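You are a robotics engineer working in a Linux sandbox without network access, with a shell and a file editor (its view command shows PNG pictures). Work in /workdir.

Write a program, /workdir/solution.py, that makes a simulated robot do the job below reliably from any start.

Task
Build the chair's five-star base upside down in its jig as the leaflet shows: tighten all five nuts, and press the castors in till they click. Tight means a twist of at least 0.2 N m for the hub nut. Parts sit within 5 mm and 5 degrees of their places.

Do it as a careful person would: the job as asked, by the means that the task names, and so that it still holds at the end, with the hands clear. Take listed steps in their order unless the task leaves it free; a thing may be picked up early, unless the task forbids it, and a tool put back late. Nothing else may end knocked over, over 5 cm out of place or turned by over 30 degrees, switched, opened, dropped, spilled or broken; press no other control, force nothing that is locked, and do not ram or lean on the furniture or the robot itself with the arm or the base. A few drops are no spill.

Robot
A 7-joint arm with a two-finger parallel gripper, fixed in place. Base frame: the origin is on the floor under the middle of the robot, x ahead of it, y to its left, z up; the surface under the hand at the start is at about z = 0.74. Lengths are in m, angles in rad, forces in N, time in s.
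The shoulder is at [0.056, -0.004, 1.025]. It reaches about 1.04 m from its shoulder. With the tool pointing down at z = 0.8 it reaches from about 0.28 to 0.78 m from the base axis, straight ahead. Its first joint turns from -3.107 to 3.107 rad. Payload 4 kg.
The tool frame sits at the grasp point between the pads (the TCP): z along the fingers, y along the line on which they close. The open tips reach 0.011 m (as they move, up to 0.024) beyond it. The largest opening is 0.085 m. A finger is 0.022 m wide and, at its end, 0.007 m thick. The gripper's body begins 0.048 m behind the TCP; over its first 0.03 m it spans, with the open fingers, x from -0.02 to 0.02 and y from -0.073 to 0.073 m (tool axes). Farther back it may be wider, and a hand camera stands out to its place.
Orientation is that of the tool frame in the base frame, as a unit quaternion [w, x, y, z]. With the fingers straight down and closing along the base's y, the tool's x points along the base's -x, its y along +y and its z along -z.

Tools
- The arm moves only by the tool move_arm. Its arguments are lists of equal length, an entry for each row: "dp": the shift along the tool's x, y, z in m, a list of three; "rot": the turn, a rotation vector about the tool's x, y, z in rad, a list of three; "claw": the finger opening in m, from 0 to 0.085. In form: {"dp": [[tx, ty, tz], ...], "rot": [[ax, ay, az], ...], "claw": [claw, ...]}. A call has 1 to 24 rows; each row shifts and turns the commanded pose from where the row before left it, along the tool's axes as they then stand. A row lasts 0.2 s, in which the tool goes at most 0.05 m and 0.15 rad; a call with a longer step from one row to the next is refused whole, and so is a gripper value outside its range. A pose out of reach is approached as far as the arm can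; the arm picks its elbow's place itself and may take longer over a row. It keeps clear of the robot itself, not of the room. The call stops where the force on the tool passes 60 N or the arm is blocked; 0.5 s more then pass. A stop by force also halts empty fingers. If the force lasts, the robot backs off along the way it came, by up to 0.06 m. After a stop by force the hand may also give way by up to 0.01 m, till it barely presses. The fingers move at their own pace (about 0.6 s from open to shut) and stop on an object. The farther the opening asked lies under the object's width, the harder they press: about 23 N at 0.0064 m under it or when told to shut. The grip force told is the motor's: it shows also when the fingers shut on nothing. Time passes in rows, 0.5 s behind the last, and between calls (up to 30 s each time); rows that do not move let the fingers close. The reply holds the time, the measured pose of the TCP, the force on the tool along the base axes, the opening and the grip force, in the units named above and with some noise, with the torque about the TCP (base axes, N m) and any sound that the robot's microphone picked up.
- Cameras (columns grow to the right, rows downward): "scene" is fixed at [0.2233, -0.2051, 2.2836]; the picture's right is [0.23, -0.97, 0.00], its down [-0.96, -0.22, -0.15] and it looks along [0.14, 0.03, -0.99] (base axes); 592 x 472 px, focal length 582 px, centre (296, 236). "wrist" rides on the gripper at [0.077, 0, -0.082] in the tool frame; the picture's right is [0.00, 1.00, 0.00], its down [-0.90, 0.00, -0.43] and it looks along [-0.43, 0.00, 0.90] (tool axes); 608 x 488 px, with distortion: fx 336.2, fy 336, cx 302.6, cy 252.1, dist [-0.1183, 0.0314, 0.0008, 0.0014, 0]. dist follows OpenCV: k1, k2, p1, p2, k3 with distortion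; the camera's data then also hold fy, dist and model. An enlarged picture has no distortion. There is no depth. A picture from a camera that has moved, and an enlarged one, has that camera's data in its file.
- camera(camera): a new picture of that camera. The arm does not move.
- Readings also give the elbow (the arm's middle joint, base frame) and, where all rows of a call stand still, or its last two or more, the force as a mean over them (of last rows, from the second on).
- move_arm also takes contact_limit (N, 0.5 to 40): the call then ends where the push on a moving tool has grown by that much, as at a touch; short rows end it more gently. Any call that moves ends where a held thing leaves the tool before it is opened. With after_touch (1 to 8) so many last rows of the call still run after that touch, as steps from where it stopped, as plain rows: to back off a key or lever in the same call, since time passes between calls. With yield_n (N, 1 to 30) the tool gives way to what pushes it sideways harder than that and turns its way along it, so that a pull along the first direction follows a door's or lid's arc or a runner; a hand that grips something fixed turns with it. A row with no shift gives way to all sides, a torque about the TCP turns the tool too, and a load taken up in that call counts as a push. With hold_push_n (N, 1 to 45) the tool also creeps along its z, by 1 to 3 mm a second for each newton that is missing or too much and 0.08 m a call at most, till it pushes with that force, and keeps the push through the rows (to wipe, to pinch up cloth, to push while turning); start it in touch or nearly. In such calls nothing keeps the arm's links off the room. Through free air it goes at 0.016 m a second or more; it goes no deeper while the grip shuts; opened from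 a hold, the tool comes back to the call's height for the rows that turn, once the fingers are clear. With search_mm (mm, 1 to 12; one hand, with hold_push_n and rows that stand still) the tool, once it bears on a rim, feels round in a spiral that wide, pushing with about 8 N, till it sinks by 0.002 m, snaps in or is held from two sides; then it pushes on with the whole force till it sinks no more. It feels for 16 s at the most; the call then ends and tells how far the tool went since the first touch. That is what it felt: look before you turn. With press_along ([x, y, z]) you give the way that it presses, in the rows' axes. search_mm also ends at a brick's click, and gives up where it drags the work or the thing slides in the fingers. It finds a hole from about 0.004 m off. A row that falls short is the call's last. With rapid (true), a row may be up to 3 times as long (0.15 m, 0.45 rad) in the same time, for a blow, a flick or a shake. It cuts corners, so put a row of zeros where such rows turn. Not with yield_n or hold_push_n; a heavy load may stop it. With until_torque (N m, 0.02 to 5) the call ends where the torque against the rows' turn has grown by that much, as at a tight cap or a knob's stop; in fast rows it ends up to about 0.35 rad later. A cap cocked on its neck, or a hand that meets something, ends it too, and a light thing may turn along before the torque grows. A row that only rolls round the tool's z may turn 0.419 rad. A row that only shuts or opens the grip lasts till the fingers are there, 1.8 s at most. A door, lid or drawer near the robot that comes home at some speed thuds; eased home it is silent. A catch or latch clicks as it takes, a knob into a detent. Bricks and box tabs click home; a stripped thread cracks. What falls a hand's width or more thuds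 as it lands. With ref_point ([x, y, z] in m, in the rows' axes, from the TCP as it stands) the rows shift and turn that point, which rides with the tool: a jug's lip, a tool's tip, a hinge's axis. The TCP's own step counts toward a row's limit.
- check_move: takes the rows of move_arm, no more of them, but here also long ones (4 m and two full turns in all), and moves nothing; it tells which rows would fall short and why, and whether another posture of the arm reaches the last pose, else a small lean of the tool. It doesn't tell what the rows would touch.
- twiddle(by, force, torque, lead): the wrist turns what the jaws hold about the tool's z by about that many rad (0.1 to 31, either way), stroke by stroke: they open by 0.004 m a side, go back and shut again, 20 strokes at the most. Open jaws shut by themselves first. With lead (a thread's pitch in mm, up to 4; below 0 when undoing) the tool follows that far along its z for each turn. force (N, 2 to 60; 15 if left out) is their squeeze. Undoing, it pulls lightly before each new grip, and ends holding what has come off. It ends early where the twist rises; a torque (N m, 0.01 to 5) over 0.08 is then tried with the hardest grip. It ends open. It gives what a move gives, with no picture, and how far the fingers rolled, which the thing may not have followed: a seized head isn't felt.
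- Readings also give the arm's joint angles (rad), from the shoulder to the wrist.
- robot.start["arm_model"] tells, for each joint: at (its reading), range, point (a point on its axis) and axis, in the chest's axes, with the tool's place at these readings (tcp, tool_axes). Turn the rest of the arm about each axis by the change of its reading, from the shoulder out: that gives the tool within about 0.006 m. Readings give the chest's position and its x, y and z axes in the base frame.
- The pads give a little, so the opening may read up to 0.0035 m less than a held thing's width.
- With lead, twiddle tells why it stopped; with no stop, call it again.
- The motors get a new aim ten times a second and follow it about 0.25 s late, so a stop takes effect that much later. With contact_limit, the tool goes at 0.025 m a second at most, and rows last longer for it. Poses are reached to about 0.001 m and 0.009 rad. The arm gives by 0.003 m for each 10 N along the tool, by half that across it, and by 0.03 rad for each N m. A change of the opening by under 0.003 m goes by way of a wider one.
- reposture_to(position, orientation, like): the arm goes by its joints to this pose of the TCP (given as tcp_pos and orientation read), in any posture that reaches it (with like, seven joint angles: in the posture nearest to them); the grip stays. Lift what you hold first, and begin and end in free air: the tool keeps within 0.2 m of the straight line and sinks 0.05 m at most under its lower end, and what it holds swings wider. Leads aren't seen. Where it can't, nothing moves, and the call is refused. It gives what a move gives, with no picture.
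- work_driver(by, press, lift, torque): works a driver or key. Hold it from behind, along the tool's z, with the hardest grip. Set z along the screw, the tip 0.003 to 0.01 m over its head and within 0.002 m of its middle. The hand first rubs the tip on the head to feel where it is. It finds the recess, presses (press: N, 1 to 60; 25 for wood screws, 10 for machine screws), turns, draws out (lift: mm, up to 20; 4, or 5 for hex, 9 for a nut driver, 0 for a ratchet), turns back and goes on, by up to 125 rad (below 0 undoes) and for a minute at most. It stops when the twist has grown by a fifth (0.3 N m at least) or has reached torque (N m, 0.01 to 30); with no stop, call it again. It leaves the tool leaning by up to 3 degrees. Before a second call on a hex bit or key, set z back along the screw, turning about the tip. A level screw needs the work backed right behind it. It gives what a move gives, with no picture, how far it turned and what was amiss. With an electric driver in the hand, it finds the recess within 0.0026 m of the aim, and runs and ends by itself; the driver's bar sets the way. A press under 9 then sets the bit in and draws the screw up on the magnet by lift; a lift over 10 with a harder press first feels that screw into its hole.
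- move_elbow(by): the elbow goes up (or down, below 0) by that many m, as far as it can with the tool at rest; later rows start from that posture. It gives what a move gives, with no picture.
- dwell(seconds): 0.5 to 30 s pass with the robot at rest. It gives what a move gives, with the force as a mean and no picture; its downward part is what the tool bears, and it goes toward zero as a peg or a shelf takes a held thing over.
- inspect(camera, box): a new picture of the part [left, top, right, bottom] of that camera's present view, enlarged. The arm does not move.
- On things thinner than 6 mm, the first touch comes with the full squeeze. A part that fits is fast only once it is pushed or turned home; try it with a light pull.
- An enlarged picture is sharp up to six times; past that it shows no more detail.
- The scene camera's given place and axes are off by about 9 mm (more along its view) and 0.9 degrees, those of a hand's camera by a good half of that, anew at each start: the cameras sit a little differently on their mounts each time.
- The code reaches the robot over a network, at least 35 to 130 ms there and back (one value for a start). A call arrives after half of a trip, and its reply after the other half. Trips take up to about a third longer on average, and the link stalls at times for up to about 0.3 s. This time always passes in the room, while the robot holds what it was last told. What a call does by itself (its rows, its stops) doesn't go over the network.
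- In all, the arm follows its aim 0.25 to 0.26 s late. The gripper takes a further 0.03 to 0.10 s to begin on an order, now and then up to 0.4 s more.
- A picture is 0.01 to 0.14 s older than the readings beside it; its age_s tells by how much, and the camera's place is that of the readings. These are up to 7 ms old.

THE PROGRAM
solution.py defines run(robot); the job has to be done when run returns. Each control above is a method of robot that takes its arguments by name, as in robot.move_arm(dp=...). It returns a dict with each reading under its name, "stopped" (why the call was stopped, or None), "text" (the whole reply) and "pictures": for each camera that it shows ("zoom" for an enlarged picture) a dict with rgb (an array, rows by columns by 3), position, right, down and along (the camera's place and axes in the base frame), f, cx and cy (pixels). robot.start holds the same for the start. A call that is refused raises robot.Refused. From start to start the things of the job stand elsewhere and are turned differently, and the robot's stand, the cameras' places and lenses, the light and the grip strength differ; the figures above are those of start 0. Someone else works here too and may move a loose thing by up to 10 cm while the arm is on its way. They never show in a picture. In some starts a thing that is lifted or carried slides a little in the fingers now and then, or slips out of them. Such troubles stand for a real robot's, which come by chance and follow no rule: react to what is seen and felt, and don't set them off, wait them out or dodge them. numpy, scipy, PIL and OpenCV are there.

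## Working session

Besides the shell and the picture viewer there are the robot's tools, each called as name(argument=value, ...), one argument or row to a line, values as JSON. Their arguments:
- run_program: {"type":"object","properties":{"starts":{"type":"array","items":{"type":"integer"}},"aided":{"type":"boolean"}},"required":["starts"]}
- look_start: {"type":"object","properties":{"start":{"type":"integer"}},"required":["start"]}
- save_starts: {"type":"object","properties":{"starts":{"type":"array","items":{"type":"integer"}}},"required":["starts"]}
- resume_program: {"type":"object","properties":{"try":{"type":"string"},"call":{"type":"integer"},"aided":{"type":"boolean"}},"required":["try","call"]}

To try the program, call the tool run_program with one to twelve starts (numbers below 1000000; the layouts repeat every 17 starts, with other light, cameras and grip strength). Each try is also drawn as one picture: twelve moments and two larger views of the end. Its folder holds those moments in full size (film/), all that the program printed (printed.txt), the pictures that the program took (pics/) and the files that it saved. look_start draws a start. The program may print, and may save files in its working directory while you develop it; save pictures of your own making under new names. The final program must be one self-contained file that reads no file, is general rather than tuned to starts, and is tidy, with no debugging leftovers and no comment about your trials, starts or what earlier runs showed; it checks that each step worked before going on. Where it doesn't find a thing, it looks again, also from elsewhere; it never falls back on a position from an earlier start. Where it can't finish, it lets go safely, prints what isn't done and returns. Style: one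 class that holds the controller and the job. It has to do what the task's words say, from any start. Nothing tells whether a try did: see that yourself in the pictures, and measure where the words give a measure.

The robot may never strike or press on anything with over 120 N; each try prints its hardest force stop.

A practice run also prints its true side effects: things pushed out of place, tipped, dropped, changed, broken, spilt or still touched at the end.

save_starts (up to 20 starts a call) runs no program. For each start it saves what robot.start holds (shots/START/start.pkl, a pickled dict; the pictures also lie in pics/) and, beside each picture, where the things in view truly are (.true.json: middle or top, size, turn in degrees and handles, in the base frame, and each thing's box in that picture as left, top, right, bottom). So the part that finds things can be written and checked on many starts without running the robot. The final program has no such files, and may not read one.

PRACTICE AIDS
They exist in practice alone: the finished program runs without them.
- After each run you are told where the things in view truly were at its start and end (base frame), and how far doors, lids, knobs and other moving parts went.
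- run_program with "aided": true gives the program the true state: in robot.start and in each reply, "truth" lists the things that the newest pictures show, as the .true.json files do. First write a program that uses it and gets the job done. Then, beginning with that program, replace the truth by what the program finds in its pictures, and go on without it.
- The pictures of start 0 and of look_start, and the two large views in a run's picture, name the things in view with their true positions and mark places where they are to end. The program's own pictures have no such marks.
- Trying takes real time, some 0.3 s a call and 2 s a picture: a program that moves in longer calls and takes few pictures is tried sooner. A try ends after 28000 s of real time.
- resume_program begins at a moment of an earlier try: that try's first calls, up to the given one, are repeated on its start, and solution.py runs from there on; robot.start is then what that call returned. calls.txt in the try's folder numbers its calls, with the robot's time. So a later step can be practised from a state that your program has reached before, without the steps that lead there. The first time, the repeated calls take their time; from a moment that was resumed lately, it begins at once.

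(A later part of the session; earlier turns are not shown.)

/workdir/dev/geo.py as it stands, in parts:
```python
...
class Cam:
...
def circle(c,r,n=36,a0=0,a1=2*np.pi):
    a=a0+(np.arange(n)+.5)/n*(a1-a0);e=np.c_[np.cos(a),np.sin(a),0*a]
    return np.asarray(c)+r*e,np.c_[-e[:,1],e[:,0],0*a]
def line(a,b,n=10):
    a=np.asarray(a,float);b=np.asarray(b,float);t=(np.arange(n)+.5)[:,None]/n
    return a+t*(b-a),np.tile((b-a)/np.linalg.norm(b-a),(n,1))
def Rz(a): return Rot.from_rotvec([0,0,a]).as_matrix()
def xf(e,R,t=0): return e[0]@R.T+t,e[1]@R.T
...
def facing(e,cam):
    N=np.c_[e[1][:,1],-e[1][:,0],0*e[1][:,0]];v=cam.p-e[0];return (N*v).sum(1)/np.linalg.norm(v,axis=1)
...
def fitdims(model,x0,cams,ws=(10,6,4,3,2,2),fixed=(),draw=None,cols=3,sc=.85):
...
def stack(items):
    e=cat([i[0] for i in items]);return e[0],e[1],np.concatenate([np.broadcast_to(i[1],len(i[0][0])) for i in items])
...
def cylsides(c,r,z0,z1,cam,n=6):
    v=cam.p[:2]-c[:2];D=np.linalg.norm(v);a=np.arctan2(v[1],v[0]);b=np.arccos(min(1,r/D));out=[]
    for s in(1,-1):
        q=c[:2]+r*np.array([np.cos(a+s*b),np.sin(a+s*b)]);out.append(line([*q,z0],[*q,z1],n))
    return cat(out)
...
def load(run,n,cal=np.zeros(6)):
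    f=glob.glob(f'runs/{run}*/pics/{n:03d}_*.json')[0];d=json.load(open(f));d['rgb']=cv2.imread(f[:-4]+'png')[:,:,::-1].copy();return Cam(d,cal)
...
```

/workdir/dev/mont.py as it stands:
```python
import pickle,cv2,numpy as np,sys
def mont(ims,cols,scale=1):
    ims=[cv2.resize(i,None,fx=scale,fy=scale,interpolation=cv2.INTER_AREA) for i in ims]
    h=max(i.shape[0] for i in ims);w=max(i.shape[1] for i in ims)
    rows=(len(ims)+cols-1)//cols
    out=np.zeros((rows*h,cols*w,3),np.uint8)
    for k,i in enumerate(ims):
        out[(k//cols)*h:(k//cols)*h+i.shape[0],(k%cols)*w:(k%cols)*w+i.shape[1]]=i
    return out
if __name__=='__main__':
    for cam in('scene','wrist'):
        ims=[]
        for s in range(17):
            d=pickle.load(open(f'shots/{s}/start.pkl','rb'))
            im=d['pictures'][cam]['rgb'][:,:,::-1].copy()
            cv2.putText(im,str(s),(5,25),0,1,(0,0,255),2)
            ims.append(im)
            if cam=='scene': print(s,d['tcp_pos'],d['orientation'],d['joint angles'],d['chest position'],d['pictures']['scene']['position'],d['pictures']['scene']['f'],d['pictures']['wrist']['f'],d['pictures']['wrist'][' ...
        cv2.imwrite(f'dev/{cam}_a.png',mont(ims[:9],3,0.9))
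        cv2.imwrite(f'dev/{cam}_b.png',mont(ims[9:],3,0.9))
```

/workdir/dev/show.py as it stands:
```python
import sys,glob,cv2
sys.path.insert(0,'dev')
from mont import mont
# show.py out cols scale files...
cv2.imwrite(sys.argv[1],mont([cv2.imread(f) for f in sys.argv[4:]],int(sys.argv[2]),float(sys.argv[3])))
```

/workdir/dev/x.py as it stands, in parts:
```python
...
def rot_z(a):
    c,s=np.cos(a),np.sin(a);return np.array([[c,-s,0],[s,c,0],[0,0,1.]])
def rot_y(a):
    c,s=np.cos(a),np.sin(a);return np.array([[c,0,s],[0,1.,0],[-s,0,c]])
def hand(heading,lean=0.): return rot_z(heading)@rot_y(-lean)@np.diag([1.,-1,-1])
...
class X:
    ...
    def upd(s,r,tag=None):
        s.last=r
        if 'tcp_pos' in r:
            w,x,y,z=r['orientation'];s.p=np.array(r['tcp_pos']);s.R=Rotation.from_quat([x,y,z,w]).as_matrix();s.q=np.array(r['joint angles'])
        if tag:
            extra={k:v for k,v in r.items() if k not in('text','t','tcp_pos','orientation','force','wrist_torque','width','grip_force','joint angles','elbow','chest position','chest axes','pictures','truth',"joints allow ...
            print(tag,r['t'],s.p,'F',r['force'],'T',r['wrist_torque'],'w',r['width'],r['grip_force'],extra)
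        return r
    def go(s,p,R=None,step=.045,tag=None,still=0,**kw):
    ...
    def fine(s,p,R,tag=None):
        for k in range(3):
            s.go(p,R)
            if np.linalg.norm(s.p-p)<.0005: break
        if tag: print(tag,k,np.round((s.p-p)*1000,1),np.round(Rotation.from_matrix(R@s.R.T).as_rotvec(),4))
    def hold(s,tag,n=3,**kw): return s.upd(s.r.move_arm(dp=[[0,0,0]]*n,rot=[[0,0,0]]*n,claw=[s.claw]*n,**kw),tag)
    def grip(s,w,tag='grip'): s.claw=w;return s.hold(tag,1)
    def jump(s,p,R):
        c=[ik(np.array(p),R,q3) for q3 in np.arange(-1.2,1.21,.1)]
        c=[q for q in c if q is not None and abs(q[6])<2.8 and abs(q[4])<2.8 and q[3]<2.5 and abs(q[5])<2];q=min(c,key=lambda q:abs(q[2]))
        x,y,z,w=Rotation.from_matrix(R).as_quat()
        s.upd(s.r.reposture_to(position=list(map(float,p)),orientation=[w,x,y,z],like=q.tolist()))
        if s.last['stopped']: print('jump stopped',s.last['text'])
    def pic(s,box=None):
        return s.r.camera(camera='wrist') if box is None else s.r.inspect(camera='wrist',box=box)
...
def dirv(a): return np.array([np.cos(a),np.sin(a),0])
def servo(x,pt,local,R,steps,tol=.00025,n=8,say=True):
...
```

View /workdir/dev/v.png

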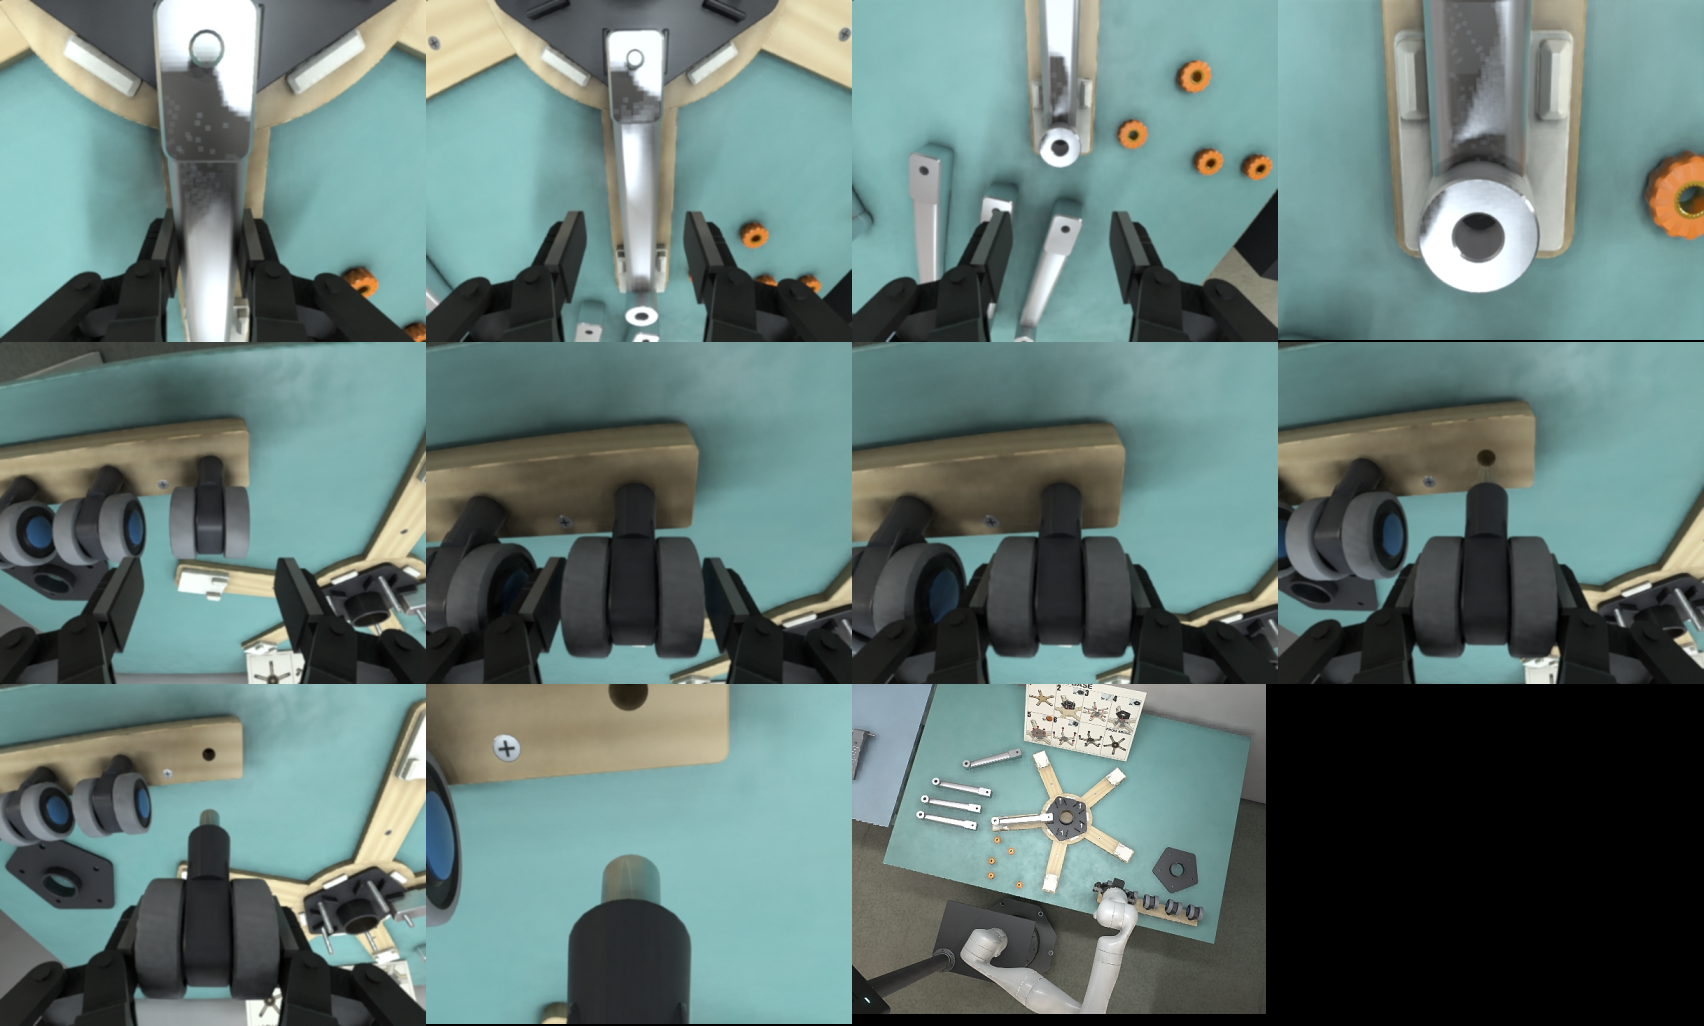

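```bash
cd /workdir; cat > dev/dims3.py <<'E'
from geo import *
cal=np.load('dev/cal0.npy')
L=lambda n:load('009',n,cal)
# socket
def sock(x,c): return stack([(circle([x['x'],x['y'],x['z']],x['r'],30),True),(circle([x['x'],x['y'],x['z']],x['ro'],30),True)])
fitdims(sock,dict(x=.492,y=.1068,z=.798,r=.006,ro=.0146),[L(170),L(171)],fixed=('z',),ws=(8,4,3,2))
def hole(x,c): return stack([(circle([x['x'],x['y'],x['z']],x['r'],30),True)])
fitdims(hole,dict(x=.3135,y=-.365,z=.77,r=.006),[L(197),L(200)],ws=(10,6,4,3,2))
S=pickle.load(open('runs/004_start0/shots.pkl','rb'))
C=lambda t:[Cam(d,cal) for d in S if d['tag']==t]
def castor(x,c):
    R=Rz(x['yaw'])@Rot.from_rotvec([x['rx'],x['ry'],0]).as_matrix();t=np.array([x['x'],x['y'],x['z']]);items=[]
    X=Rot.from_rotvec([np.pi/2,0,0]).as_matrix()
    loc=R.T@(c.p-t);sg=np.sign(loc[1]);out=abs(loc[1])>.04
    for s in(1,-1):
        for yy,side in((s*x['wo'],s),(s*x['wi'],-s)):
            e=xf(circle([0,0,0],x['r'],40),X,[0,yy,0]);rad=e[0]*[1,0,1]/x['r'];v=loc-e[0];v/=np.linalg.norm(v,axis=1)[:,None]
            fr=(rad*v).sum(1);items.append((xf(e,R,t),fr>.15))
        e=xf(circle([0,0,0],x['rcap'],24),X,[0,s*x['wc'],0]);items.append((xf(e,R,t),out and sg==s))
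        v=loc*[1,0,1];D=np.linalg.norm(v);a=np.arctan2(v[2],v[0]);b=np.arccos(x['r']/D)
        for k in(1,-1):
            q=x['r']*np.array([np.cos(a+k*b),0,np.sin(a+k*b)]);items.append((xf(line(q+[0,s*.012,0],q+[0,s*.022,0],5),R,t),(not out) or sg==s))
    class F: p=loc
    back=loc[0]<-.05
    items.append((xf(cylsides(np.array([-x['off'],0]),x['rb'],x['zb']+.002,x['zb']+.015,F,10),R,t),back))
    e=circle([-x['off'],0,x['zb']],x['rb'],40);items.append((xf(e,R,t),back&(facing(e,F)>.1)))
    return stack(items)
x=fitdims(castor,dict(x=.3335,y=-.367,z=.811,yaw=-.087,rx=0,ry=0.05,wo=.0245,wi=.01,r=.025,rcap=.012,wc=.026,off=.018,rb=.011,zb=-.04),[C('castor')[i] for i in (1,2,4)]+[L(176),L(182),L(185)],ws=(12,8,6,4,3,2,2),draw='dev/v2.png',sc=.9)
E
python3 dev/dims3.py; grep -h -A12 'twin castor' shots/0/pics/000_scene.true.json | head -40
```

```text
{'x': 0.49327, 'y': 0.10725, 'z': 0.798, 'r': 0.00643, 'ro': 0.01439} med 0.1940198157808321
{'x': 0.31279, 'y': -0.36453, 'z': 0.76934, 'r': 0.00567} med 0.13693164992815224
{'x': 0.33354, 'y': -0.3667, 'z': 0.81049, 'yaw': -0.09611, 'rx': 0.00019, 'ry': 0.29684, 'wo': 0.0235, 'wi': 0.00984, 'r': 0.02487, 'rcap': 0.01221, 'wc': 0.0251, 'off': 0.00998, 'rb': 0.00938, 'zb': -0.04493} med 0.4970585563314778
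{"time_s": 0.0, "things": [{"name": "base hub", "centre": [0.717, -0.482, 0.769], "size": [0.176, 0.17, 0.059], "yaw": -51.0, "tilt": 0, "foot_top_z": [0.74, 0.799], "box": [403, 137, 468, 199]}, {"name": "clamp plate", "centre": [0.473, -0.608, 0.751], "size": [0.176, 0.17, 0.022], "yaw": -92.0, "tilt": 0, "foot_top_z": [0.74, 0.762], "box": [429, 233, 494, 299]}, {"name": "chair leg", "centre": [0.397, 0.238, 0.759], "size": [0.234, 0.03, 0.038], "yaw": 87.0, "tilt": 0, "foot_top_z": [0.74, 0.778], "box": [107, 204, 194, 239]}, {"name": "chair leg", "centre": [0.457, 0.294, 0.759], "size": [0.234, 0.03, 0.038], "yaw": 92.0, "tilt": 0, "foot_top_z": [0.74, 0.778], "box": [92, 181, 181, 210]}, {"name": "chair leg", "centre": [0.522, 0.296, 0.759], "size": [0.234, 0.03, 0.038], "yaw": 93.0, "tilt": 0, "foot_top_z": [0.74, 0.778], "box": [99, 159, 187, 186]}, {"name": "chair leg", "centre": [0.597, 0.274, 0.759], "size": [0.234, 0.03, 0.038], "yaw": 92.0, "tilt": 0, "foot_top_z": [0.74, 0.778], "box": [114, 134, 201, 164]}, {"name": "chair leg", "centre": [0.738, 0.19, 0.759], "size": [0.234, 0.03, 0.038], "yaw": 117.0, "tilt": 0, "foot_top_z": [0.74, 0.778], "box": [158, 92, 243, 123]}, {"name": "hub nut", "centre": [0.282, -0.036, 0.747], "size": [0.026, 0.026, 0.014], "yaw": -74.0, "tilt": 0, "foot_top_z": [0.74, 0.754], "box": [234, 282, 244, 292]}, {"name": "twin castor", "centre": [0.33, -0.367, 0.791], "size": [0.054, 0.052, 0.088], "yaw": -5.0, "tilt": 3, "foot_top_z": [0.745, 0.836]}, {"name": "hub nut", "centre": [0.431, 0.09, 0.747], "size": [0.026, 0.026, 0.014], "yaw": -83.0, "tilt": 0, "foot_top_z": [0.74, 0.754], "box": [203, 218, 213, 228]}, {"name": "twin castor", "centre": [0.33, -0.445, 0.791], "size": [0.054, 0.052, 0.088], "yaw": 0.0, "tilt": 3, "foot_top_z":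 [0.745, 0.836], "box": [385, 295, 409, 316]}, {"name": "hub nut", "centre": [0.292, 0.078, 0.747], "size": [0.026, 0.026, 0.014], "yaw": -107.0, "tilt": 0, "foot_top_z": [0.74, 0.754], "box": [194, 269, 204, 278]}, {"name": "twin castor", "centre": [0.33, -0.523, 0.791], "size": [0.054, 0.052, 0.088], "yaw": 5.0, "tilt": 3, "foot_top_z": [0.745, 0.836], "box": [416, 300, 439, 323]}, {"name": "hub nut", "centre": [0.401, 0.026, 0.747], "size": [0.026, 0.026, 0.014], "yaw": -83.0, "tilt": 0, "foot_top_z": [0.74, 0.754], "box": [223, 234, 233, 244]}, {"name": "twin castor", "centre": [0.33, -0.607, 0.791], "size": [0.054, 0.052, 0.088], "yaw": -5.0, "tilt": 3, "foot_top_z": [0.745, 0.836], "box": [447, 307, 472, 331]}, {"name": "hub nut", "centre": [0.346, 0.09, 0.747], "size": [0.026, 0.026, 0.014], "yaw": -101.0, "tilt": 0, "foot_top_z": [0.74, 0.754], "box": [195, 248, 205, 258]}]}
```

View /workdir/dev/v2.png

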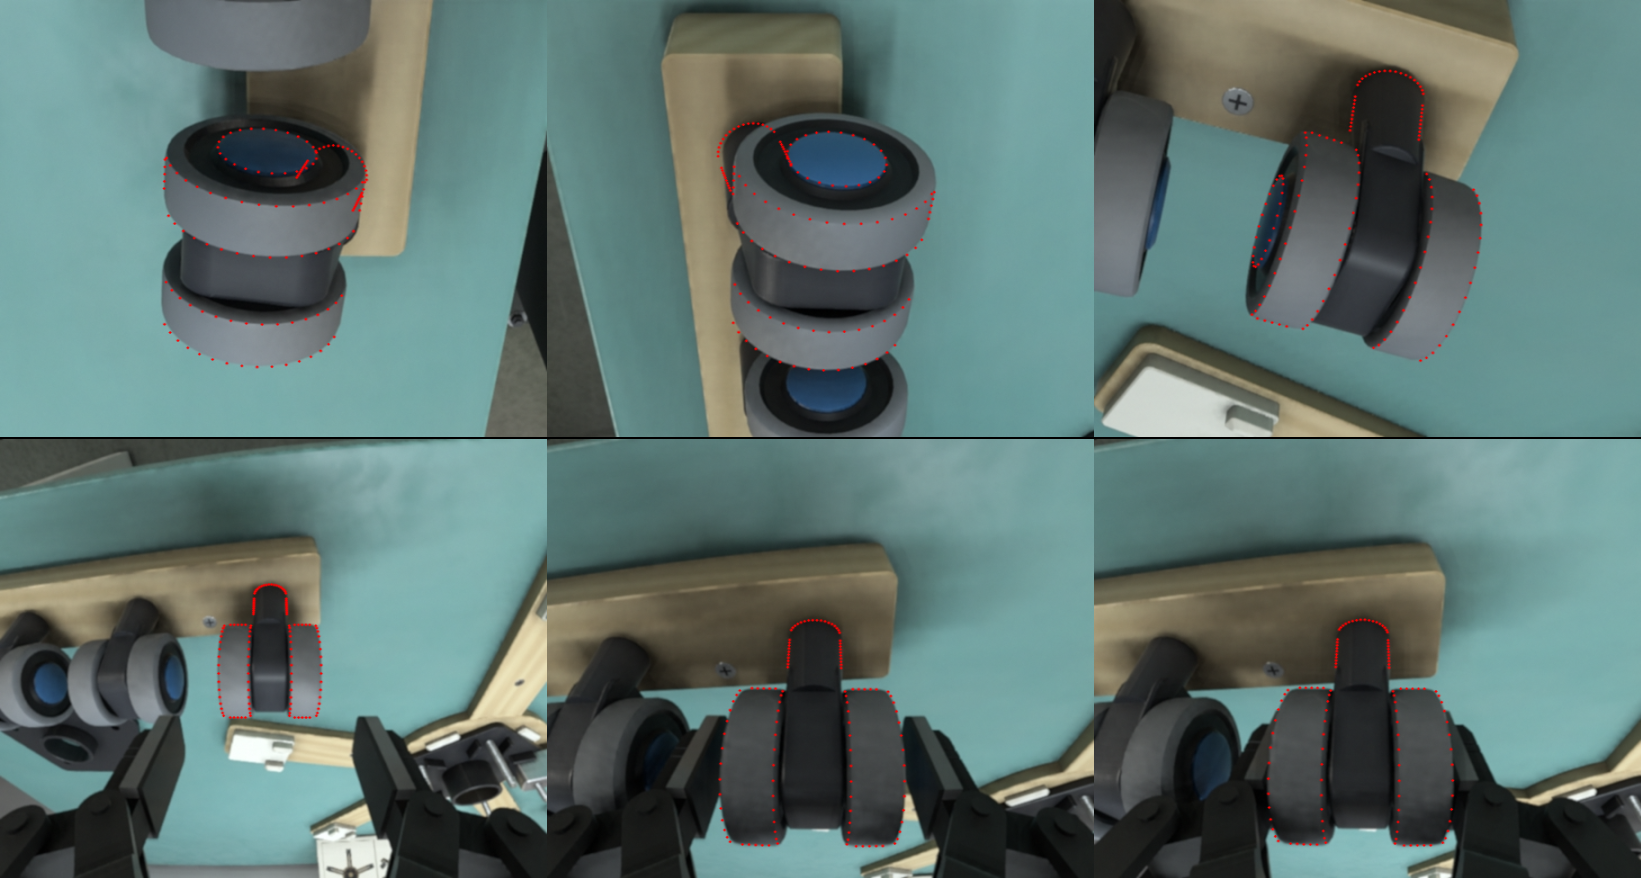

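```bash
cd /workdir; cat >> dev/dims3.py <<'E'
x=fitdims(castor,dict(x=.3335,y=-.367,z=.811,yaw=-.087,rx=0,ry=0.05,wo=.0245,wi=.01,r=.025,rcap=.012,wc=.026,off=.019,rb=.010,zb=-.041),[C('castor')[i] for i in (4,)]+[L(176),L(182),L(185)],ws=(6,4,3,2,2),fixed=('ry','r'))
def inh(x,c):
    P,T,v=castor(x,c);R=Rz(x['yaw'])@Rot.from_rotvec([x['rx'],x['ry'],0]).as_matrix();t=np.array([x['x'],x['y'],x['z']])
    class F: p=R.T@(c.p-t)
    e=circle([-x['off'],0,x['ze']],x['rs'],40)
    return stack([((P,T),v),(xf(e,R,t),facing(e,F)>.1),(xf(cylsides(np.array([-x['off'],0]),x['rs'],x['ze']+.002,x['ze']+.012,F,10),R,t),True)])
c0=L(185);c=L(200);d=c.p-c0.p;y=dict(x);y.update(x=x['x']+d[0],y=x['y']+d[1],z=x['z']+d[2],ze=-.063,rs=.005)
fitdims(inh,y,[L(200),L(201)],ws=(10,6,4,3,2),fixed=('r','off','zb','wo'),draw='dev/v2.png',sc=1.2,cols=2);print(y)
E
python3 dev/dims3.py | tail -3
cp dev/x.py solution.py; cat >> solution.py <<'E'
def run(robot):
    x=X(robot);x.claw=0
    r=x.r.move_arm(dp=[[0,0,0]],rot=[[0,0,0]],claw=[0]);x.upd(r,'start')
    def say(tag):
        r=x.hold(None,5);print(tag,np.round(x.p+x.R@loc-sock,4),r['mean force'],r['wrist_torque'],r['width'],r.get('sound'));return np.array(r['mean force'])
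    Rg=hand(np.pi-.093,-.3);Rc=rot_z(-.096)@rot_y(.05);loc=Rg.T@(np.array([.33354,-.3667,.8105])+Rc@[-.019,0,-.063]-[.3343,-.3671,.8102])
    a=np.pi*.6;sock=np.array([.4933,.10725,.798]);R=rot_z(a)@Rc.T@Rg
    x.jump(sock+Z*.1-R@loc,R);x.pic();x.go(sock+Z*.02-R@loc,R)
    servo(x,sock,loc,R,(.012,.008,.005,.002),tol=.0004);x.pic()
    for k in range(20):
        x.upd(x.go(x.p-Z*.002));s=x.last.get('sound');F=say('in '+str(s))
        if F[2]>35: break
    x.pic();print(x.last['text'])
E
```

```text
{'x': 0.33363, 'y': -0.36656, 'z': 0.81038, 'yaw': -0.09199, 'rx': -0.00161, 'ry': 0.05, 'wo': 0.02344, 'wi': 0.00977, 'r': 0.025, 'rcap': 0.00764, 'wc': 0.02627, 'off': 0.01873, 'rb': 0.00976, 'zb': -0.04095} med 0.584649210104573
{'x': 0.33656, 'y': -0.36472, 'z': 0.93008, 'yaw': -0.0864, 'rx': 0.00219, 'ry': 0.08002, 'wo': 0.02344, 'wi': 0.00873, 'r': 0.025, 'rcap': 0.00764, 'wc': 0.02627, 'off': 0.01873, 'rb': 0.0098, 'zb': -0.04095, 'ze': -0.05928, 'rs': 0.00533} med 0.37450343781559614
{'x': np.float64(0.33582875855416583), 'y': np.float64(-0.36466310962888143), 'z': np.float64(0.9302801484726831), 'yaw': np.float64(-0.09199079714971944), 'rx': np.float64(-0.001613479950316255), 'ry': 0.05, 'wo': np.float64(0.02344131879564866), 'wi': np.float64(0.009771738505260811), 'r': 0.025, 'rcap': np.float64(0.007637961976162124), 'wc': np.float64(0.02626833234013109), 'off': np.float64(0.018732141084062872), 'rb': np.float64(0.009764911772405429), 'zb': np.float64(-0.040947304345360626), 'ze': -0.063, 'rs': 0.005}
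```

View /workdir/dev/v2.png

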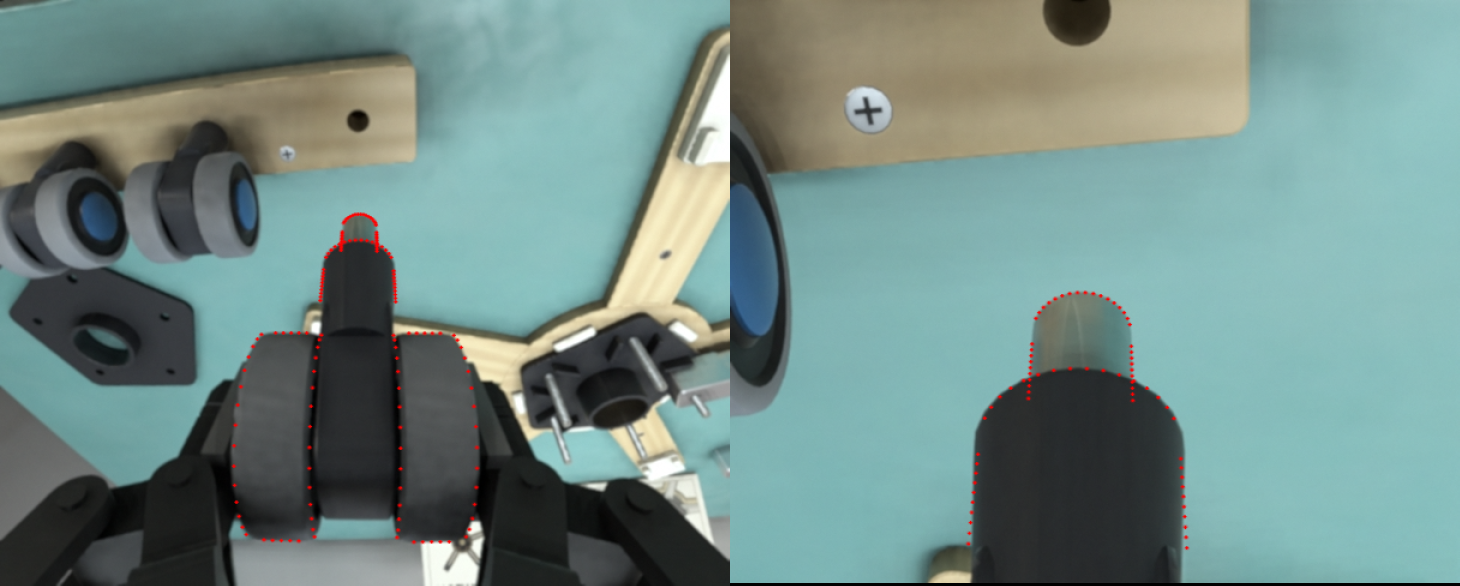

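```bash
cd /workdir; tail -4 runs/009_start0/calls.txt
```

```text
168 223.1 s move_arm
169 223.3 s camera
170 223.4 s inspect
171 223.6 s camera
```

resume_program(
  try="009_start0",
  call=168,
)

```text
start 0: the program ran to its end; ended at 298 s after 58 calls; force stops 0; side effects: star castor0 is still touched; picture: runs/010_start0/film.png
truly, at the start (base frame, m): base hub middle [0.717, -0.482, 0.769], turned -51.0 degrees; clamp plate middle [0.473, -0.608, 0.751], turned -92.0 degrees; chair leg middle [0.397, 0.238, 0.759], turned 87.0 degrees; chair leg middle [0.457, 0.294, 0.759], turned 92.0 degrees; chair leg middle [0.522, 0.296, 0.759], turned 93.0 degrees; chair leg middle [0.597, 0.274, 0.759], turned 92.0 degrees; chair leg middle [0.738, 0.19, 0.759], turned 117.0 degrees; hub nut middle [0.282, -0.036, 0.747], turned -74.0 degrees; twin castor middle [0.33, -0.367, 0.791], turned -5.0 degrees; hub nut middle [0.431, 0.09, 0.747], turned -83.0 degrees; twin castor middle [0.33, -0.445, 0.791], turned 0.0 degrees; hub nut middle [0.292, 0.078, 0.747], turned -107.0 degrees; twin castor middle [0.33, -0.523, 0.791], turned 5.0 degrees; hub nut middle [0.401, 0.026, 0.747], turned -83.0 degrees; twin castor middle [0.33, -0.607, 0.791], turned -5.0 degrees; hub nut middle [0.346, 0.09, 0.747], turned -101.0 degrees
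truly, at the end (base frame, m): base hub middle [0.572, -0.157, 0.781], turned -20.0 degrees; clamp plate middle [0.473, -0.608, 0.751], turned -92.0 degrees; chair leg middle [0.524, 0.011, 0.779], turned 108.0 degrees; chair leg middle [0.457, 0.294, 0.759], turned 92.0 degrees; chair leg middle [0.522, 0.296, 0.759], turned 93.0 degrees; chair leg middle [0.597, 0.274, 0.759], turned 92.0 degrees; chair leg middle [0.738, 0.19, 0.759], turned 117.0 degrees; hub nut middle [0.282, -0.036, 0.747], turned -74.0 degrees; twin castor middle [0.489, 0.123, 0.821], turned 108.0 degrees; hub nut middle [0.431, 0.09, 0.747], turned -83.0 degrees; twin castor middle [0.33, -0.445, 0.791], turned 0.0 degrees; hub nut middle [0.292, 0.078, 0.747], turned -107.0 degrees; twin castor middle [0.33, -0.523, 0.791], turned 5.0 degrees; hub nut middle [0.401, 0.026, 0.747], turned -83.0 degrees; twin castor middle [0.33, -0.607, 0.791], turned -5.0 degrees; hub nut middle [0.346, 0.09, 0.747], turned -101.0 degrees
 22.0 {'mean force': [-0.07, -0.22, -1.28]}
servo [[0.4, 0.6, 0.7], [0.2, -0.0, 0.1], [-0.0, 0.1, 0.3], [-0.9, -0.0, 0.1], [0.7, -0.6, -0.2], [0.3, 0.5, 0.4], [0.3, 0.4, 0.3], [-0.7, -0.8, 0.0], [1.0, -0.4, -0.1], [-0.5, 0.6, 0.3], [0.4, -0.3, -0.6], [-1.1, -0.3, -1.3]]
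in None [-0.0007 -0.0005 -0.0012] [0.05, -0.57, -1.21] [-0.05, 0.0, 0.01] 0.0522 None
in None [-0.0006 -0.0001 -0.0027] [0.09, -0.48, -1.16] [-0.01, 0.0, 0.02] 0.0522 None
in None [-0.0005 -0.0002 -0.0043] [0.12, 0.0, -1.26] [-0.03, 0.01, 0.01] 0.0522 None
in None [-0.0003 -0.0001 -0.0065] [-0.11, -0.24, -1.41] [0.02, 0.05, -0.02] 0.0522 None
in None [-0.0005 -0.     -0.0083] [0.01, -0.15, -1.35] [0.0, 0.02, 0.01] 0.0522 None
in None [-0.0014 -0.0003 -0.0107] [0.31, -0.37, -1.48] [-0.02, 0.0, -0.02] 0.0522 None
in None [-0.0003  0.0002 -0.0122] [-0.01, -0.25, -1.22] [-0.01, 0.0, 0.01] 0.0522 None
in None [-0.0001 -0.     -0.0152] [-0.16, -0.24, -1.15] [-0.01, -0.01, 0.01] 0.0522 None
in None [-0.0003  0.0003 -0.0164] [-0.01, -0.07, -1.02] [-0.01, 0.04, 0.02] 0.0522 None
in None [-0.0005  0.0003 -0.0186] [0.01, 0.04, -0.64] [0.04, -0.01, -0.03] 0.0522 None
in None [-0.0004  0.     -0.0189] [-0.84, -0.07, 2.96] [-0.04, 0.03, 0.01] 0.0522 None
in None [-0.0003  0.0001 -0.0196] [-1.43, -0.56, 6.51] [-0.07, 0.08, -0.02] 0.0522 None
in None [-0.0003  0.0001 -0.0197] [-2.34, -0.39, 9.86] [-0.1, 0.05, -0.04] 0.0522 None
in None [-0.0002  0.0002 -0.0197] [-1.68, -0.05, 13.76] [-0.18, 0.12, -0.06] 0.0522 None
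in None [-0.      0.0003 -0.0197] [-1.88, -1.35, 17.82] [-0.11, 0.15, -0.03] 0.0522 None
in None [ 0.0001  0.0004 -0.0201] [-3.16, -0.3, 21.41] [0.04, 0.14, -0.05] 0.0522 None
in None [ 0.0003  0.0004 -0.0223] [-2.95, -0.17, 20.86] [0.04, 0.1, -0.06] 0.0522 None
in None [ 0.0003  0.0003 -0.0256] [-2.63, -0.05, 19.64] [0.01, 0.11, 0.02] 0.0522 None
in None [ 0.0005  0.0004 -0.0258] [-3.18, -0.07, 21.85] [0.01, 0.08, -0.02] 0.0522 None
in None [ 0.0005  0.0005 -0.0284] [-4.8, -1.0, 21.15] [-0.11, 0.15, -0.14] 0.0522 None
t: 297.3
tcp_pos: [0.4878, 0.1266, 0.8324]
orientation: [-0.103, 0.798, -0.576, -0.141]
force: [-4.8, -0.6, 20.0]
mean force: [-4.8, -1.0, 21.15]
wrist_torque: [-0.11, 0.15, -0.14]
width: 0.0522
grip_force: 22.5
joint angles: [0.593, 0.792, 0.864, 1.796, -0.972, 1.21, -0.531]
elbow: [0.3116, 0.1623, 1.3166]
joints allow a turn about the tool's z of: [2.793, -5.411]
chest position: [-0.0004, 0.0, 1.0247]
chest axes: [[1.0, 0.0, 0.0005], [0.0, 1.0, 0.0001], [-0.0005, -0.0001, 1.0]]
```

```bash
cd /workdir; tail -3 runs/010_start0/calls.txt; cp dev/x.py solution.py; cat >> solution.py <<'E'
def run(robot):
    x=X(robot);x.claw=0
    x.upd(x.r.move_arm(dp=[[0,0,0]],rot=[[0,0,0]],claw=[0]));x.grip(.07)
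    def say(tag):
        r=x.hold(None,4);print(tag,np.round(x.p,4),r['mean force'],r['wrist_torque'],r['width'],r.get('sound'));return np.array(r['mean force'])
    a=np.pi*.6;sock=np.array([.4933,.10725,.798])
    x.go(x.p-x.R[:,2]*.07);x.pic();x.pic([150,40,455,285]);x.grip(0);R=hand(a+np.pi);top=sock+dirv(a)*.008+Z*(.041+.025+.024)
    x.go(top+Z*.02,R);x.pic();x.fine(top+Z*.003,R,'top');x.pic()
    for k in range(30):
        r=x.go(x.p-Z*.002);F=say('in '+str([v for v in r['text'].split('\n') if 'sound' in v or 'click' in v]))
        if F[2]>50 or r['stopped']: break
    print(r['text']);x.pic();x.go(x.p+Z*.05);x.pic()
E
```

```text
224 295.6 s move_arm
225 297.3 s move_arm
226 297.4 s camera
```

resume_program(
  try="010_start0",
  call=225,
)

```text
start 0: the program ran to its end; ended at 346 s after 47 calls; force stops 0; side effects: none; picture: runs/011_start0/film.png
truly, at the start (base frame, m): base hub middle [0.717, -0.482, 0.769], turned -51.0 degrees; clamp plate middle [0.473, -0.608, 0.751], turned -92.0 degrees; chair leg middle [0.397, 0.238, 0.759], turned 87.0 degrees; chair leg middle [0.457, 0.294, 0.759], turned 92.0 degrees; chair leg middle [0.522, 0.296, 0.759], turned 93.0 degrees; chair leg middle [0.597, 0.274, 0.759], turned 92.0 degrees; chair leg middle [0.738, 0.19, 0.759], turned 117.0 degrees; hub nut middle [0.282, -0.036, 0.747], turned -74.0 degrees; twin castor middle [0.33, -0.367, 0.791], turned -5.0 degrees; hub nut middle [0.431, 0.09, 0.747], turned -83.0 degrees; twin castor middle [0.33, -0.445, 0.791], turned 0.0 degrees; hub nut middle [0.292, 0.078, 0.747], turned -107.0 degrees; twin castor middle [0.33, -0.523, 0.791], turned 5.0 degrees; hub nut middle [0.401, 0.026, 0.747], turned -83.0 degrees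; twin castor middle [0.33, -0.607, 0.791], turned -5.0 degrees; hub nut middle [0.346, 0.09, 0.747], turned -101.0 degrees
truly, at the end (base frame, m): base hub middle [0.572, -0.157, 0.781], turned -19.0 degrees; clamp plate middle [0.473, -0.608, 0.751], turned -92.0 degrees; chair leg middle [0.524, 0.01, 0.779], turned 108.0 degrees; chair leg middle [0.457, 0.294, 0.759], turned 92.0 degrees; chair leg middle [0.522, 0.296, 0.759], turned 93.0 degrees; chair leg middle [0.597, 0.274, 0.759], turned 92.0 degrees; chair leg middle [0.738, 0.19, 0.759], turned 117.0 degrees; hub nut middle [0.282, -0.036, 0.747], turned -74.0 degrees; twin castor middle [0.489, 0.123, 0.821], turned 108.0 degrees; hub nut middle [0.431, 0.09, 0.747], turned -83.0 degrees; twin castor middle [0.33, -0.445, 0.791], turned 0.0 degrees; hub nut middle [0.292, 0.078, 0.747], turned -107.0 degrees; twin castor middle [0.33, -0.523, 0.791], turned 5.0 degrees; hub nut middle [0.401, 0.026, 0.747], turned -83.0 degrees; twin castor middle [0.33, -0.607, 0.791], turned -5.0 degrees; hub nut middle [0.346, 0.09, 0.747], turned -101.0 degrees
grip 300.0 [0.4876 0.1263 0.8323] F [0.4, -1.2, -0.1] T [0.01, -0.01, 0.0] w 0.0702 0.0 {'mean force': [-0.13, -0.23, 0.05]}
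grip 303.2 [0.4946 0.1064 0.8883] F [0.2, 0.3, 0.2] T [-0.03, -0.02, 0.0] w 0.0001 14.4 {'mean force': [0.03, -0.01, 0.25]}
top 0 [-0.3 -0.2  0. ] [ 0.0081 -0.0059  0.0048]
in [] [0.4904 0.1152 0.888 ] [0.2, -0.01, 0.06] [0.02, -0.02, 0.0] 0.0001 None
in [] [0.4904 0.1152 0.8869] [-0.11, 0.11, -0.19] [0.02, 0.01, 0.03] 0.0001 None
in [] [0.4906 0.1152 0.8846] [0.19, -0.07, -0.09] [0.04, 0.01, 0.02] 0.0001 None
in [] [0.4905 0.115  0.8825] [-0.03, -0.03, -0.22] [0.0, 0.0, -0.01] 0.0001 None
in [] [0.4906 0.1151 0.8824] [-0.94, 0.07, 3.99] [0.02, 0.02, 0.02] 0.0001 None
in [] [0.4909 0.1151 0.8824] [-1.56, -0.24, 8.17] [0.01, 0.09, 0.01] 0.0001 None
in [] [0.4907 0.115  0.8823] [-1.78, 1.44, 12.32] [0.1, 0.08, 0.01] 0.0001 None
in [] [0.4911 0.115  0.8824] [-2.75, 1.38, 16.52] [0.07, 0.16, 0.01] 0.0001 None
in [] [0.4911 0.115  0.8823] [-3.23, 1.62, 20.3] [0.14, 0.16, 0.01] 0.0001 None
in [] [0.4917 0.1151 0.8823] [-5.29, 1.3, 25.01] [0.15, 0.29, -0.02] 0.0001 None
in [] [0.4916 0.115  0.8823] [-5.37, 1.1, 28.96] [0.14, 0.36, -0.01] 0.0001 None
in [] [0.492  0.115  0.8821] [-5.82, 1.06, 33.03] [0.15, 0.37, 0.04] 0.0001 None
in [] [0.4923 0.115  0.882 ] [-6.67, 1.09, 36.97] [0.18, 0.42, 0.03] 0.0001 None
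in [] [0.4922 0.1151 0.882 ] [-7.5, 1.2, 41.33] [0.18, 0.49, 0.02] 0.0001 None
in [] [0.4926 0.1151 0.882 ] [-8.11, 1.22, 45.23] [0.16, 0.57, 0.03] 0.0001 None
in [] [0.4925 0.1149 0.882 ] [-8.26, 1.46, 49.2] [0.24, 0.58, 0.02] 0.0001 None
in [] [0.4925 0.1148 0.8819] [-9.09, 1.67, 53.65] [0.22, 0.63, 0.01] 0.0001 None
t: 342.9
tcp_pos: [0.4925, 0.1149, 0.8819]
orientation: [-0.005, 0.808, -0.589, -0.005]
force: [-9.0, 1.8, 52.7]
wrist_torque: [0.26, 0.58, 0.05]
width: 0.0001
grip_force: 13.4
joint angles: [0.906, 0.707, 1.058, 1.775, -0.705, 1.094, -0.855]
elbow: [0.2407, 0.2156, 1.3399]
joints allow a turn about the tool's z of: [2.618, -5.585]
chest position: [-0.0011, -0.0004, 1.0248]
chest axes: [[1.0, 0.0, 0.0011], [0.0, 1.0, 0.0002], [-0.0011, -0.0002, 1.0]]
```

```bash
cd /workdir; ls runs/011_start0 runs/011_start0/pics; sed -n 168,226p runs/010_start0/calls.txt | tr '\n' ';' ; python3 dev/show.py dev/v.png 3 .85 $(ls runs/011_start0/pics/*.png)
```

```text
runs/011_start0:
calls.txt
film
film.png
pics
printed.txt
solution.py

runs/011_start0/pics:
267_wrist.json
267_wrist.png
268_zoom.json
268_zoom.png
271_wrist.json
271_wrist.png
273_wrist.json
273_wrist.png
311_wrist.json
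311_wrist.png
313_wrist.json
313_wrist.png
168 223.1 s move_arm;169 224.0 s move_arm;170 236.1 s reposture_to;171 236.2 s camera;172 237.3 s move_arm;173 238.2 s move_arm;174 239.1 s move_arm;175 239.9 s move_arm;176 240.8 s move_arm;177 241.6 s move_arm;178 242.4 s move_arm;179 243.3 s move_arm;180 244.2 s move_arm;181 245.0 s move_arm;182 245.8 s move_arm;183 246.7 s move_arm;184 247.5 s move_arm;185 247.7 s camera;186 248.6 s move_arm;187 250.2 s move_arm;188 251.1 s move_arm;189 252.7 s move_arm;190 253.5 s move_arm;191 255.2 s move_arm;192 256.0 s move_arm;193 257.6 s move_arm;194 258.5 s move_arm;195 260.1 s move_arm;196 260.9 s move_arm;197 262.5 s move_arm;198 263.4 s move_arm;199 265.0 s move_arm;200 265.9 s move_arm;201 267.5 s move_arm;202 268.4 s move_arm;203 270.0 s move_arm;204 270.8 s move_arm;205 272.5 s move_arm;206 273.3 s move_arm;207 275.0 s move_arm;208 275.8 s move_arm;209 277.4 s move_arm;210 278.3 s move_arm;211 279.9 s move_arm;212 280.7 s move_arm;213 282.4 s move_arm;214 283.2 s move_arm;215 284.8 s move_arm;216 285.7 s move_arm;217 287.3 s move_arm;218 288.2 s move_arm;219 289.9 s move_arm;220 290.7 s move_arm;221 292.4 s move_arm;222 293.2 s move_arm;223 294.8 s move_arm;224 295.6 s move_arm;225 297.3 s move_arm;226 297.4 s camera;
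```

View /workdir/dev/v.png

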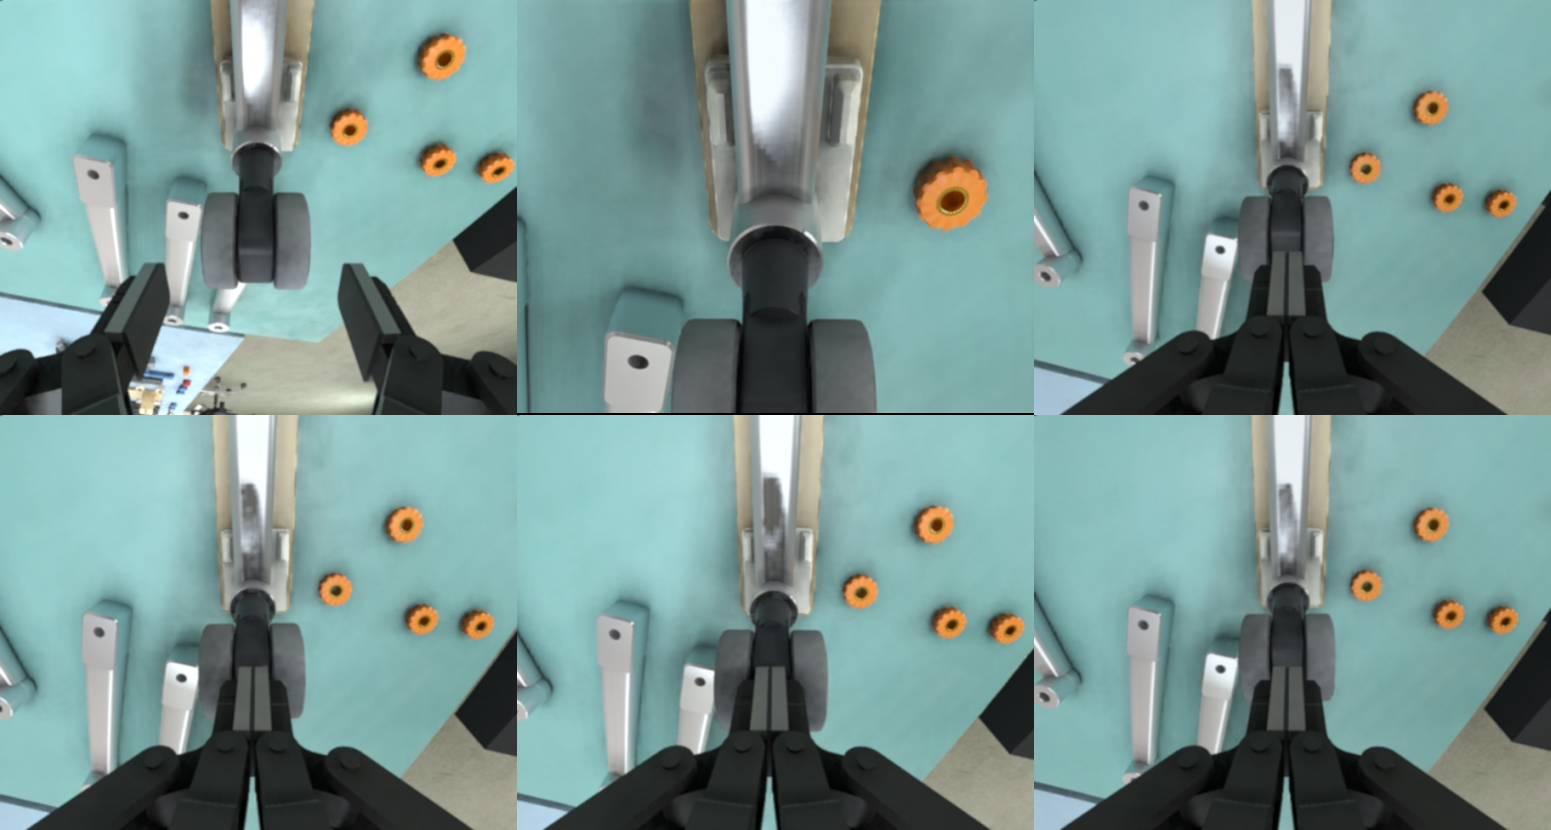

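```bash
cd /workdir; cp dev/x.py solution.py; cat >> solution.py <<'E'
def run(robot):
    x=X(robot);x.claw=0
    for k in range(9):
        x.go(x.p-Z*.002,tag='in');x.hold('   h',3)
    x.go(x.p+Z*.012,step=.002,tag='pull',contact_limit=10)
    x.hold('   h',3)
E
```

```text
(no output)
```

resume_program(
  try="010_start0",
  call=201,
)

```text
start 0: the program ran to its end; ended at 290 s after 20 calls; force stops 0; side effects: star castor0 is still touched; picture: runs/012_start0/film.png
truly, at the start (base frame, m): base hub middle [0.717, -0.482, 0.769], turned -51.0 degrees; clamp plate middle [0.473, -0.608, 0.751], turned -92.0 degrees; chair leg middle [0.397, 0.238, 0.759], turned 87.0 degrees; chair leg middle [0.457, 0.294, 0.759], turned 92.0 degrees; chair leg middle [0.522, 0.296, 0.759], turned 93.0 degrees; chair leg middle [0.597, 0.274, 0.759], turned 92.0 degrees; chair leg middle [0.738, 0.19, 0.759], turned 117.0 degrees; hub nut middle [0.282, -0.036, 0.747], turned -74.0 degrees; twin castor middle [0.33, -0.367, 0.791], turned -5.0 degrees; hub nut middle [0.431, 0.09, 0.747], turned -83.0 degrees; twin castor middle [0.33, -0.445, 0.791], turned 0.0 degrees; hub nut middle [0.292, 0.078, 0.747], turned -107.0 degrees; twin castor middle [0.33, -0.523, 0.791], turned 5.0 degrees; hub nut middle [0.401, 0.026, 0.747], turned -83.0 degrees; twin castor middle [0.33, -0.607, 0.791], turned -5.0 degrees; hub nut middle [0.346, 0.09, 0.747], turned -101.0 degrees
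truly, at the end (base frame, m): base hub middle [0.573, -0.157, 0.781], turned -20.0 degrees; clamp plate middle [0.473, -0.608, 0.751], turned -92.0 degrees; chair leg middle [0.524, 0.011, 0.779], turned 108.0 degrees; chair leg middle [0.457, 0.294, 0.759], turned 92.0 degrees; chair leg middle [0.522, 0.296, 0.759], turned 93.0 degrees; chair leg middle [0.597, 0.274, 0.759], turned 92.0 degrees; chair leg middle [0.738, 0.19, 0.759], turned 117.0 degrees; hub nut middle [0.282, -0.036, 0.747], turned -74.0 degrees; twin castor middle [0.488, 0.123, 0.821], turned 109.0 degrees; hub nut middle [0.431, 0.09, 0.747], turned -83.0 degrees; twin castor middle [0.33, -0.445, 0.791], turned 0.0 degrees; hub nut middle [0.292, 0.078, 0.747], turned -107.0 degrees; twin castor middle [0.33, -0.523, 0.791], turned 5.0 degrees; hub nut middle [0.401, 0.026, 0.747], turned -83.0 degrees; twin castor middle [0.33, -0.607, 0.791], turned -5.0 degrees; hub nut middle [0.346, 0.09, 0.747], turned -101.0 degrees
in 268.4 [0.487  0.1263 0.8442] F [-0.8, -0.4, -1.0] T [-0.03, -0.01, 0.03] w 0.0521 22.7 {}
   h 269.6 [0.487  0.1263 0.8443] F [0.0, -0.3, -1.4] T [-0.03, 0.0, 0.01] w 0.0521 22.2 {'mean force': [0.02, -0.12, -1.3]}
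in 270.4 [0.4862 0.1262 0.8424] F [0.3, 1.2, -1.3] T [0.01, -0.03, 0.05] w 0.0521 22.6 {}
   h 271.7 [0.4861 0.1262 0.8425] F [0.4, -1.2, -1.6] T [0.0, 0.01, 0.0] w 0.0521 22.2 {'mean force': [0.34, 0.09, -0.88]}
in 272.6 [0.4862 0.1263 0.8421] F [-0.2, 0.2, 3.5] T [-0.05, 0.0, 0.03] w 0.0521 22.0 {}
   h 273.8 [0.4863 0.1264 0.8421] F [-0.5, 0.2, 3.7] T [-0.07, -0.01, -0.02] w 0.0521 22.1 {'mean force': [-0.13, -0.2, 3.46]}
in 274.6 [0.4864 0.1262 0.841 ] F [-1.3, 0.3, 7.0] T [-0.16, -0.03, 0.11] w 0.0521 22.3 {'heard': 'snap'}
   h 275.9 [0.4864 0.1262 0.841 ] F [-1.4, -0.4, 6.6] T [-0.16, 0.02, 0.08] w 0.0521 22.5 {'mean force': [-0.99, -0.62, 6.79]}
in 276.7 [0.4865 0.1262 0.8409] F [-2.0, -0.3, 10.8] T [-0.11, 0.08, -0.01] w 0.0521 22.3 {}
   h 277.9 [0.4865 0.1262 0.8409] F [-1.8, -1.0, 10.4] T [-0.1, 0.08, -0.01] w 0.0521 22.2 {'mean force': [-2.1, -0.24, 10.2]}
in 278.8 [0.4866 0.1263 0.8409] F [-3.7, -1.1, 14.3] T [-0.12, 0.14, 0.02] w 0.0521 22.3 {}
   h 280.0 [0.4866 0.1263 0.8409] F [-2.9, 0.2, 14.5] T [-0.14, 0.11, -0.04] w 0.0521 22.1 {'mean force': [-2.91, -0.36, 14.3]}
in 280.8 [0.4865 0.1263 0.8409] F [-2.0, -1.8, 17.1] T [-0.13, 0.13, -0.02] w 0.0521 22.1 {}
   h 282.1 [0.4866 0.1263 0.8409] F [-2.3, -2.0, 18.0] T [-0.14, 0.16, -0.02] w 0.0521 23.0 {'mean force': [-1.66, -1.61, 18.01]}
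in 282.9 [0.4869 0.1263 0.8406] F [-4.4, -0.4, 22.0] T [-0.05, 0.2, -0.05] w 0.0521 23.1 {}
   h 284.2 [0.4869 0.1263 0.8406] F [-4.0, 0.1, 21.7] T [0.0, 0.19, -0.05] w 0.0521 22.5 {'mean force': [-4.4, -0.28, 22.0]}
in 285.1 [0.4871 0.1263 0.8387] F [-2.3, -0.2, 19.5] T [0.06, 0.09, -0.01] w 0.0521 22.2 {}
   h 286.4 [0.4871 0.1263 0.8387] F [-3.2, -0.3, 20.4] T [0.06, 0.1, -0.06] w 0.0521 22.4 {'mean force': [-2.55, -0.17, 20.22]}
pull 288.4 [0.4868 0.1261 0.8389] F [1.5, -0.6, -2.9] T [0.22, -0.02, 0.08] w 0.0521 22.4 {}
   h 289.7 [0.4869 0.1262 0.8389] F [1.2, -0.2, -4.0] T [0.2, 0.05, 0.11] w 0.0521 22.1 {'mean force': [0.71, -0.69, -3.09]}
```

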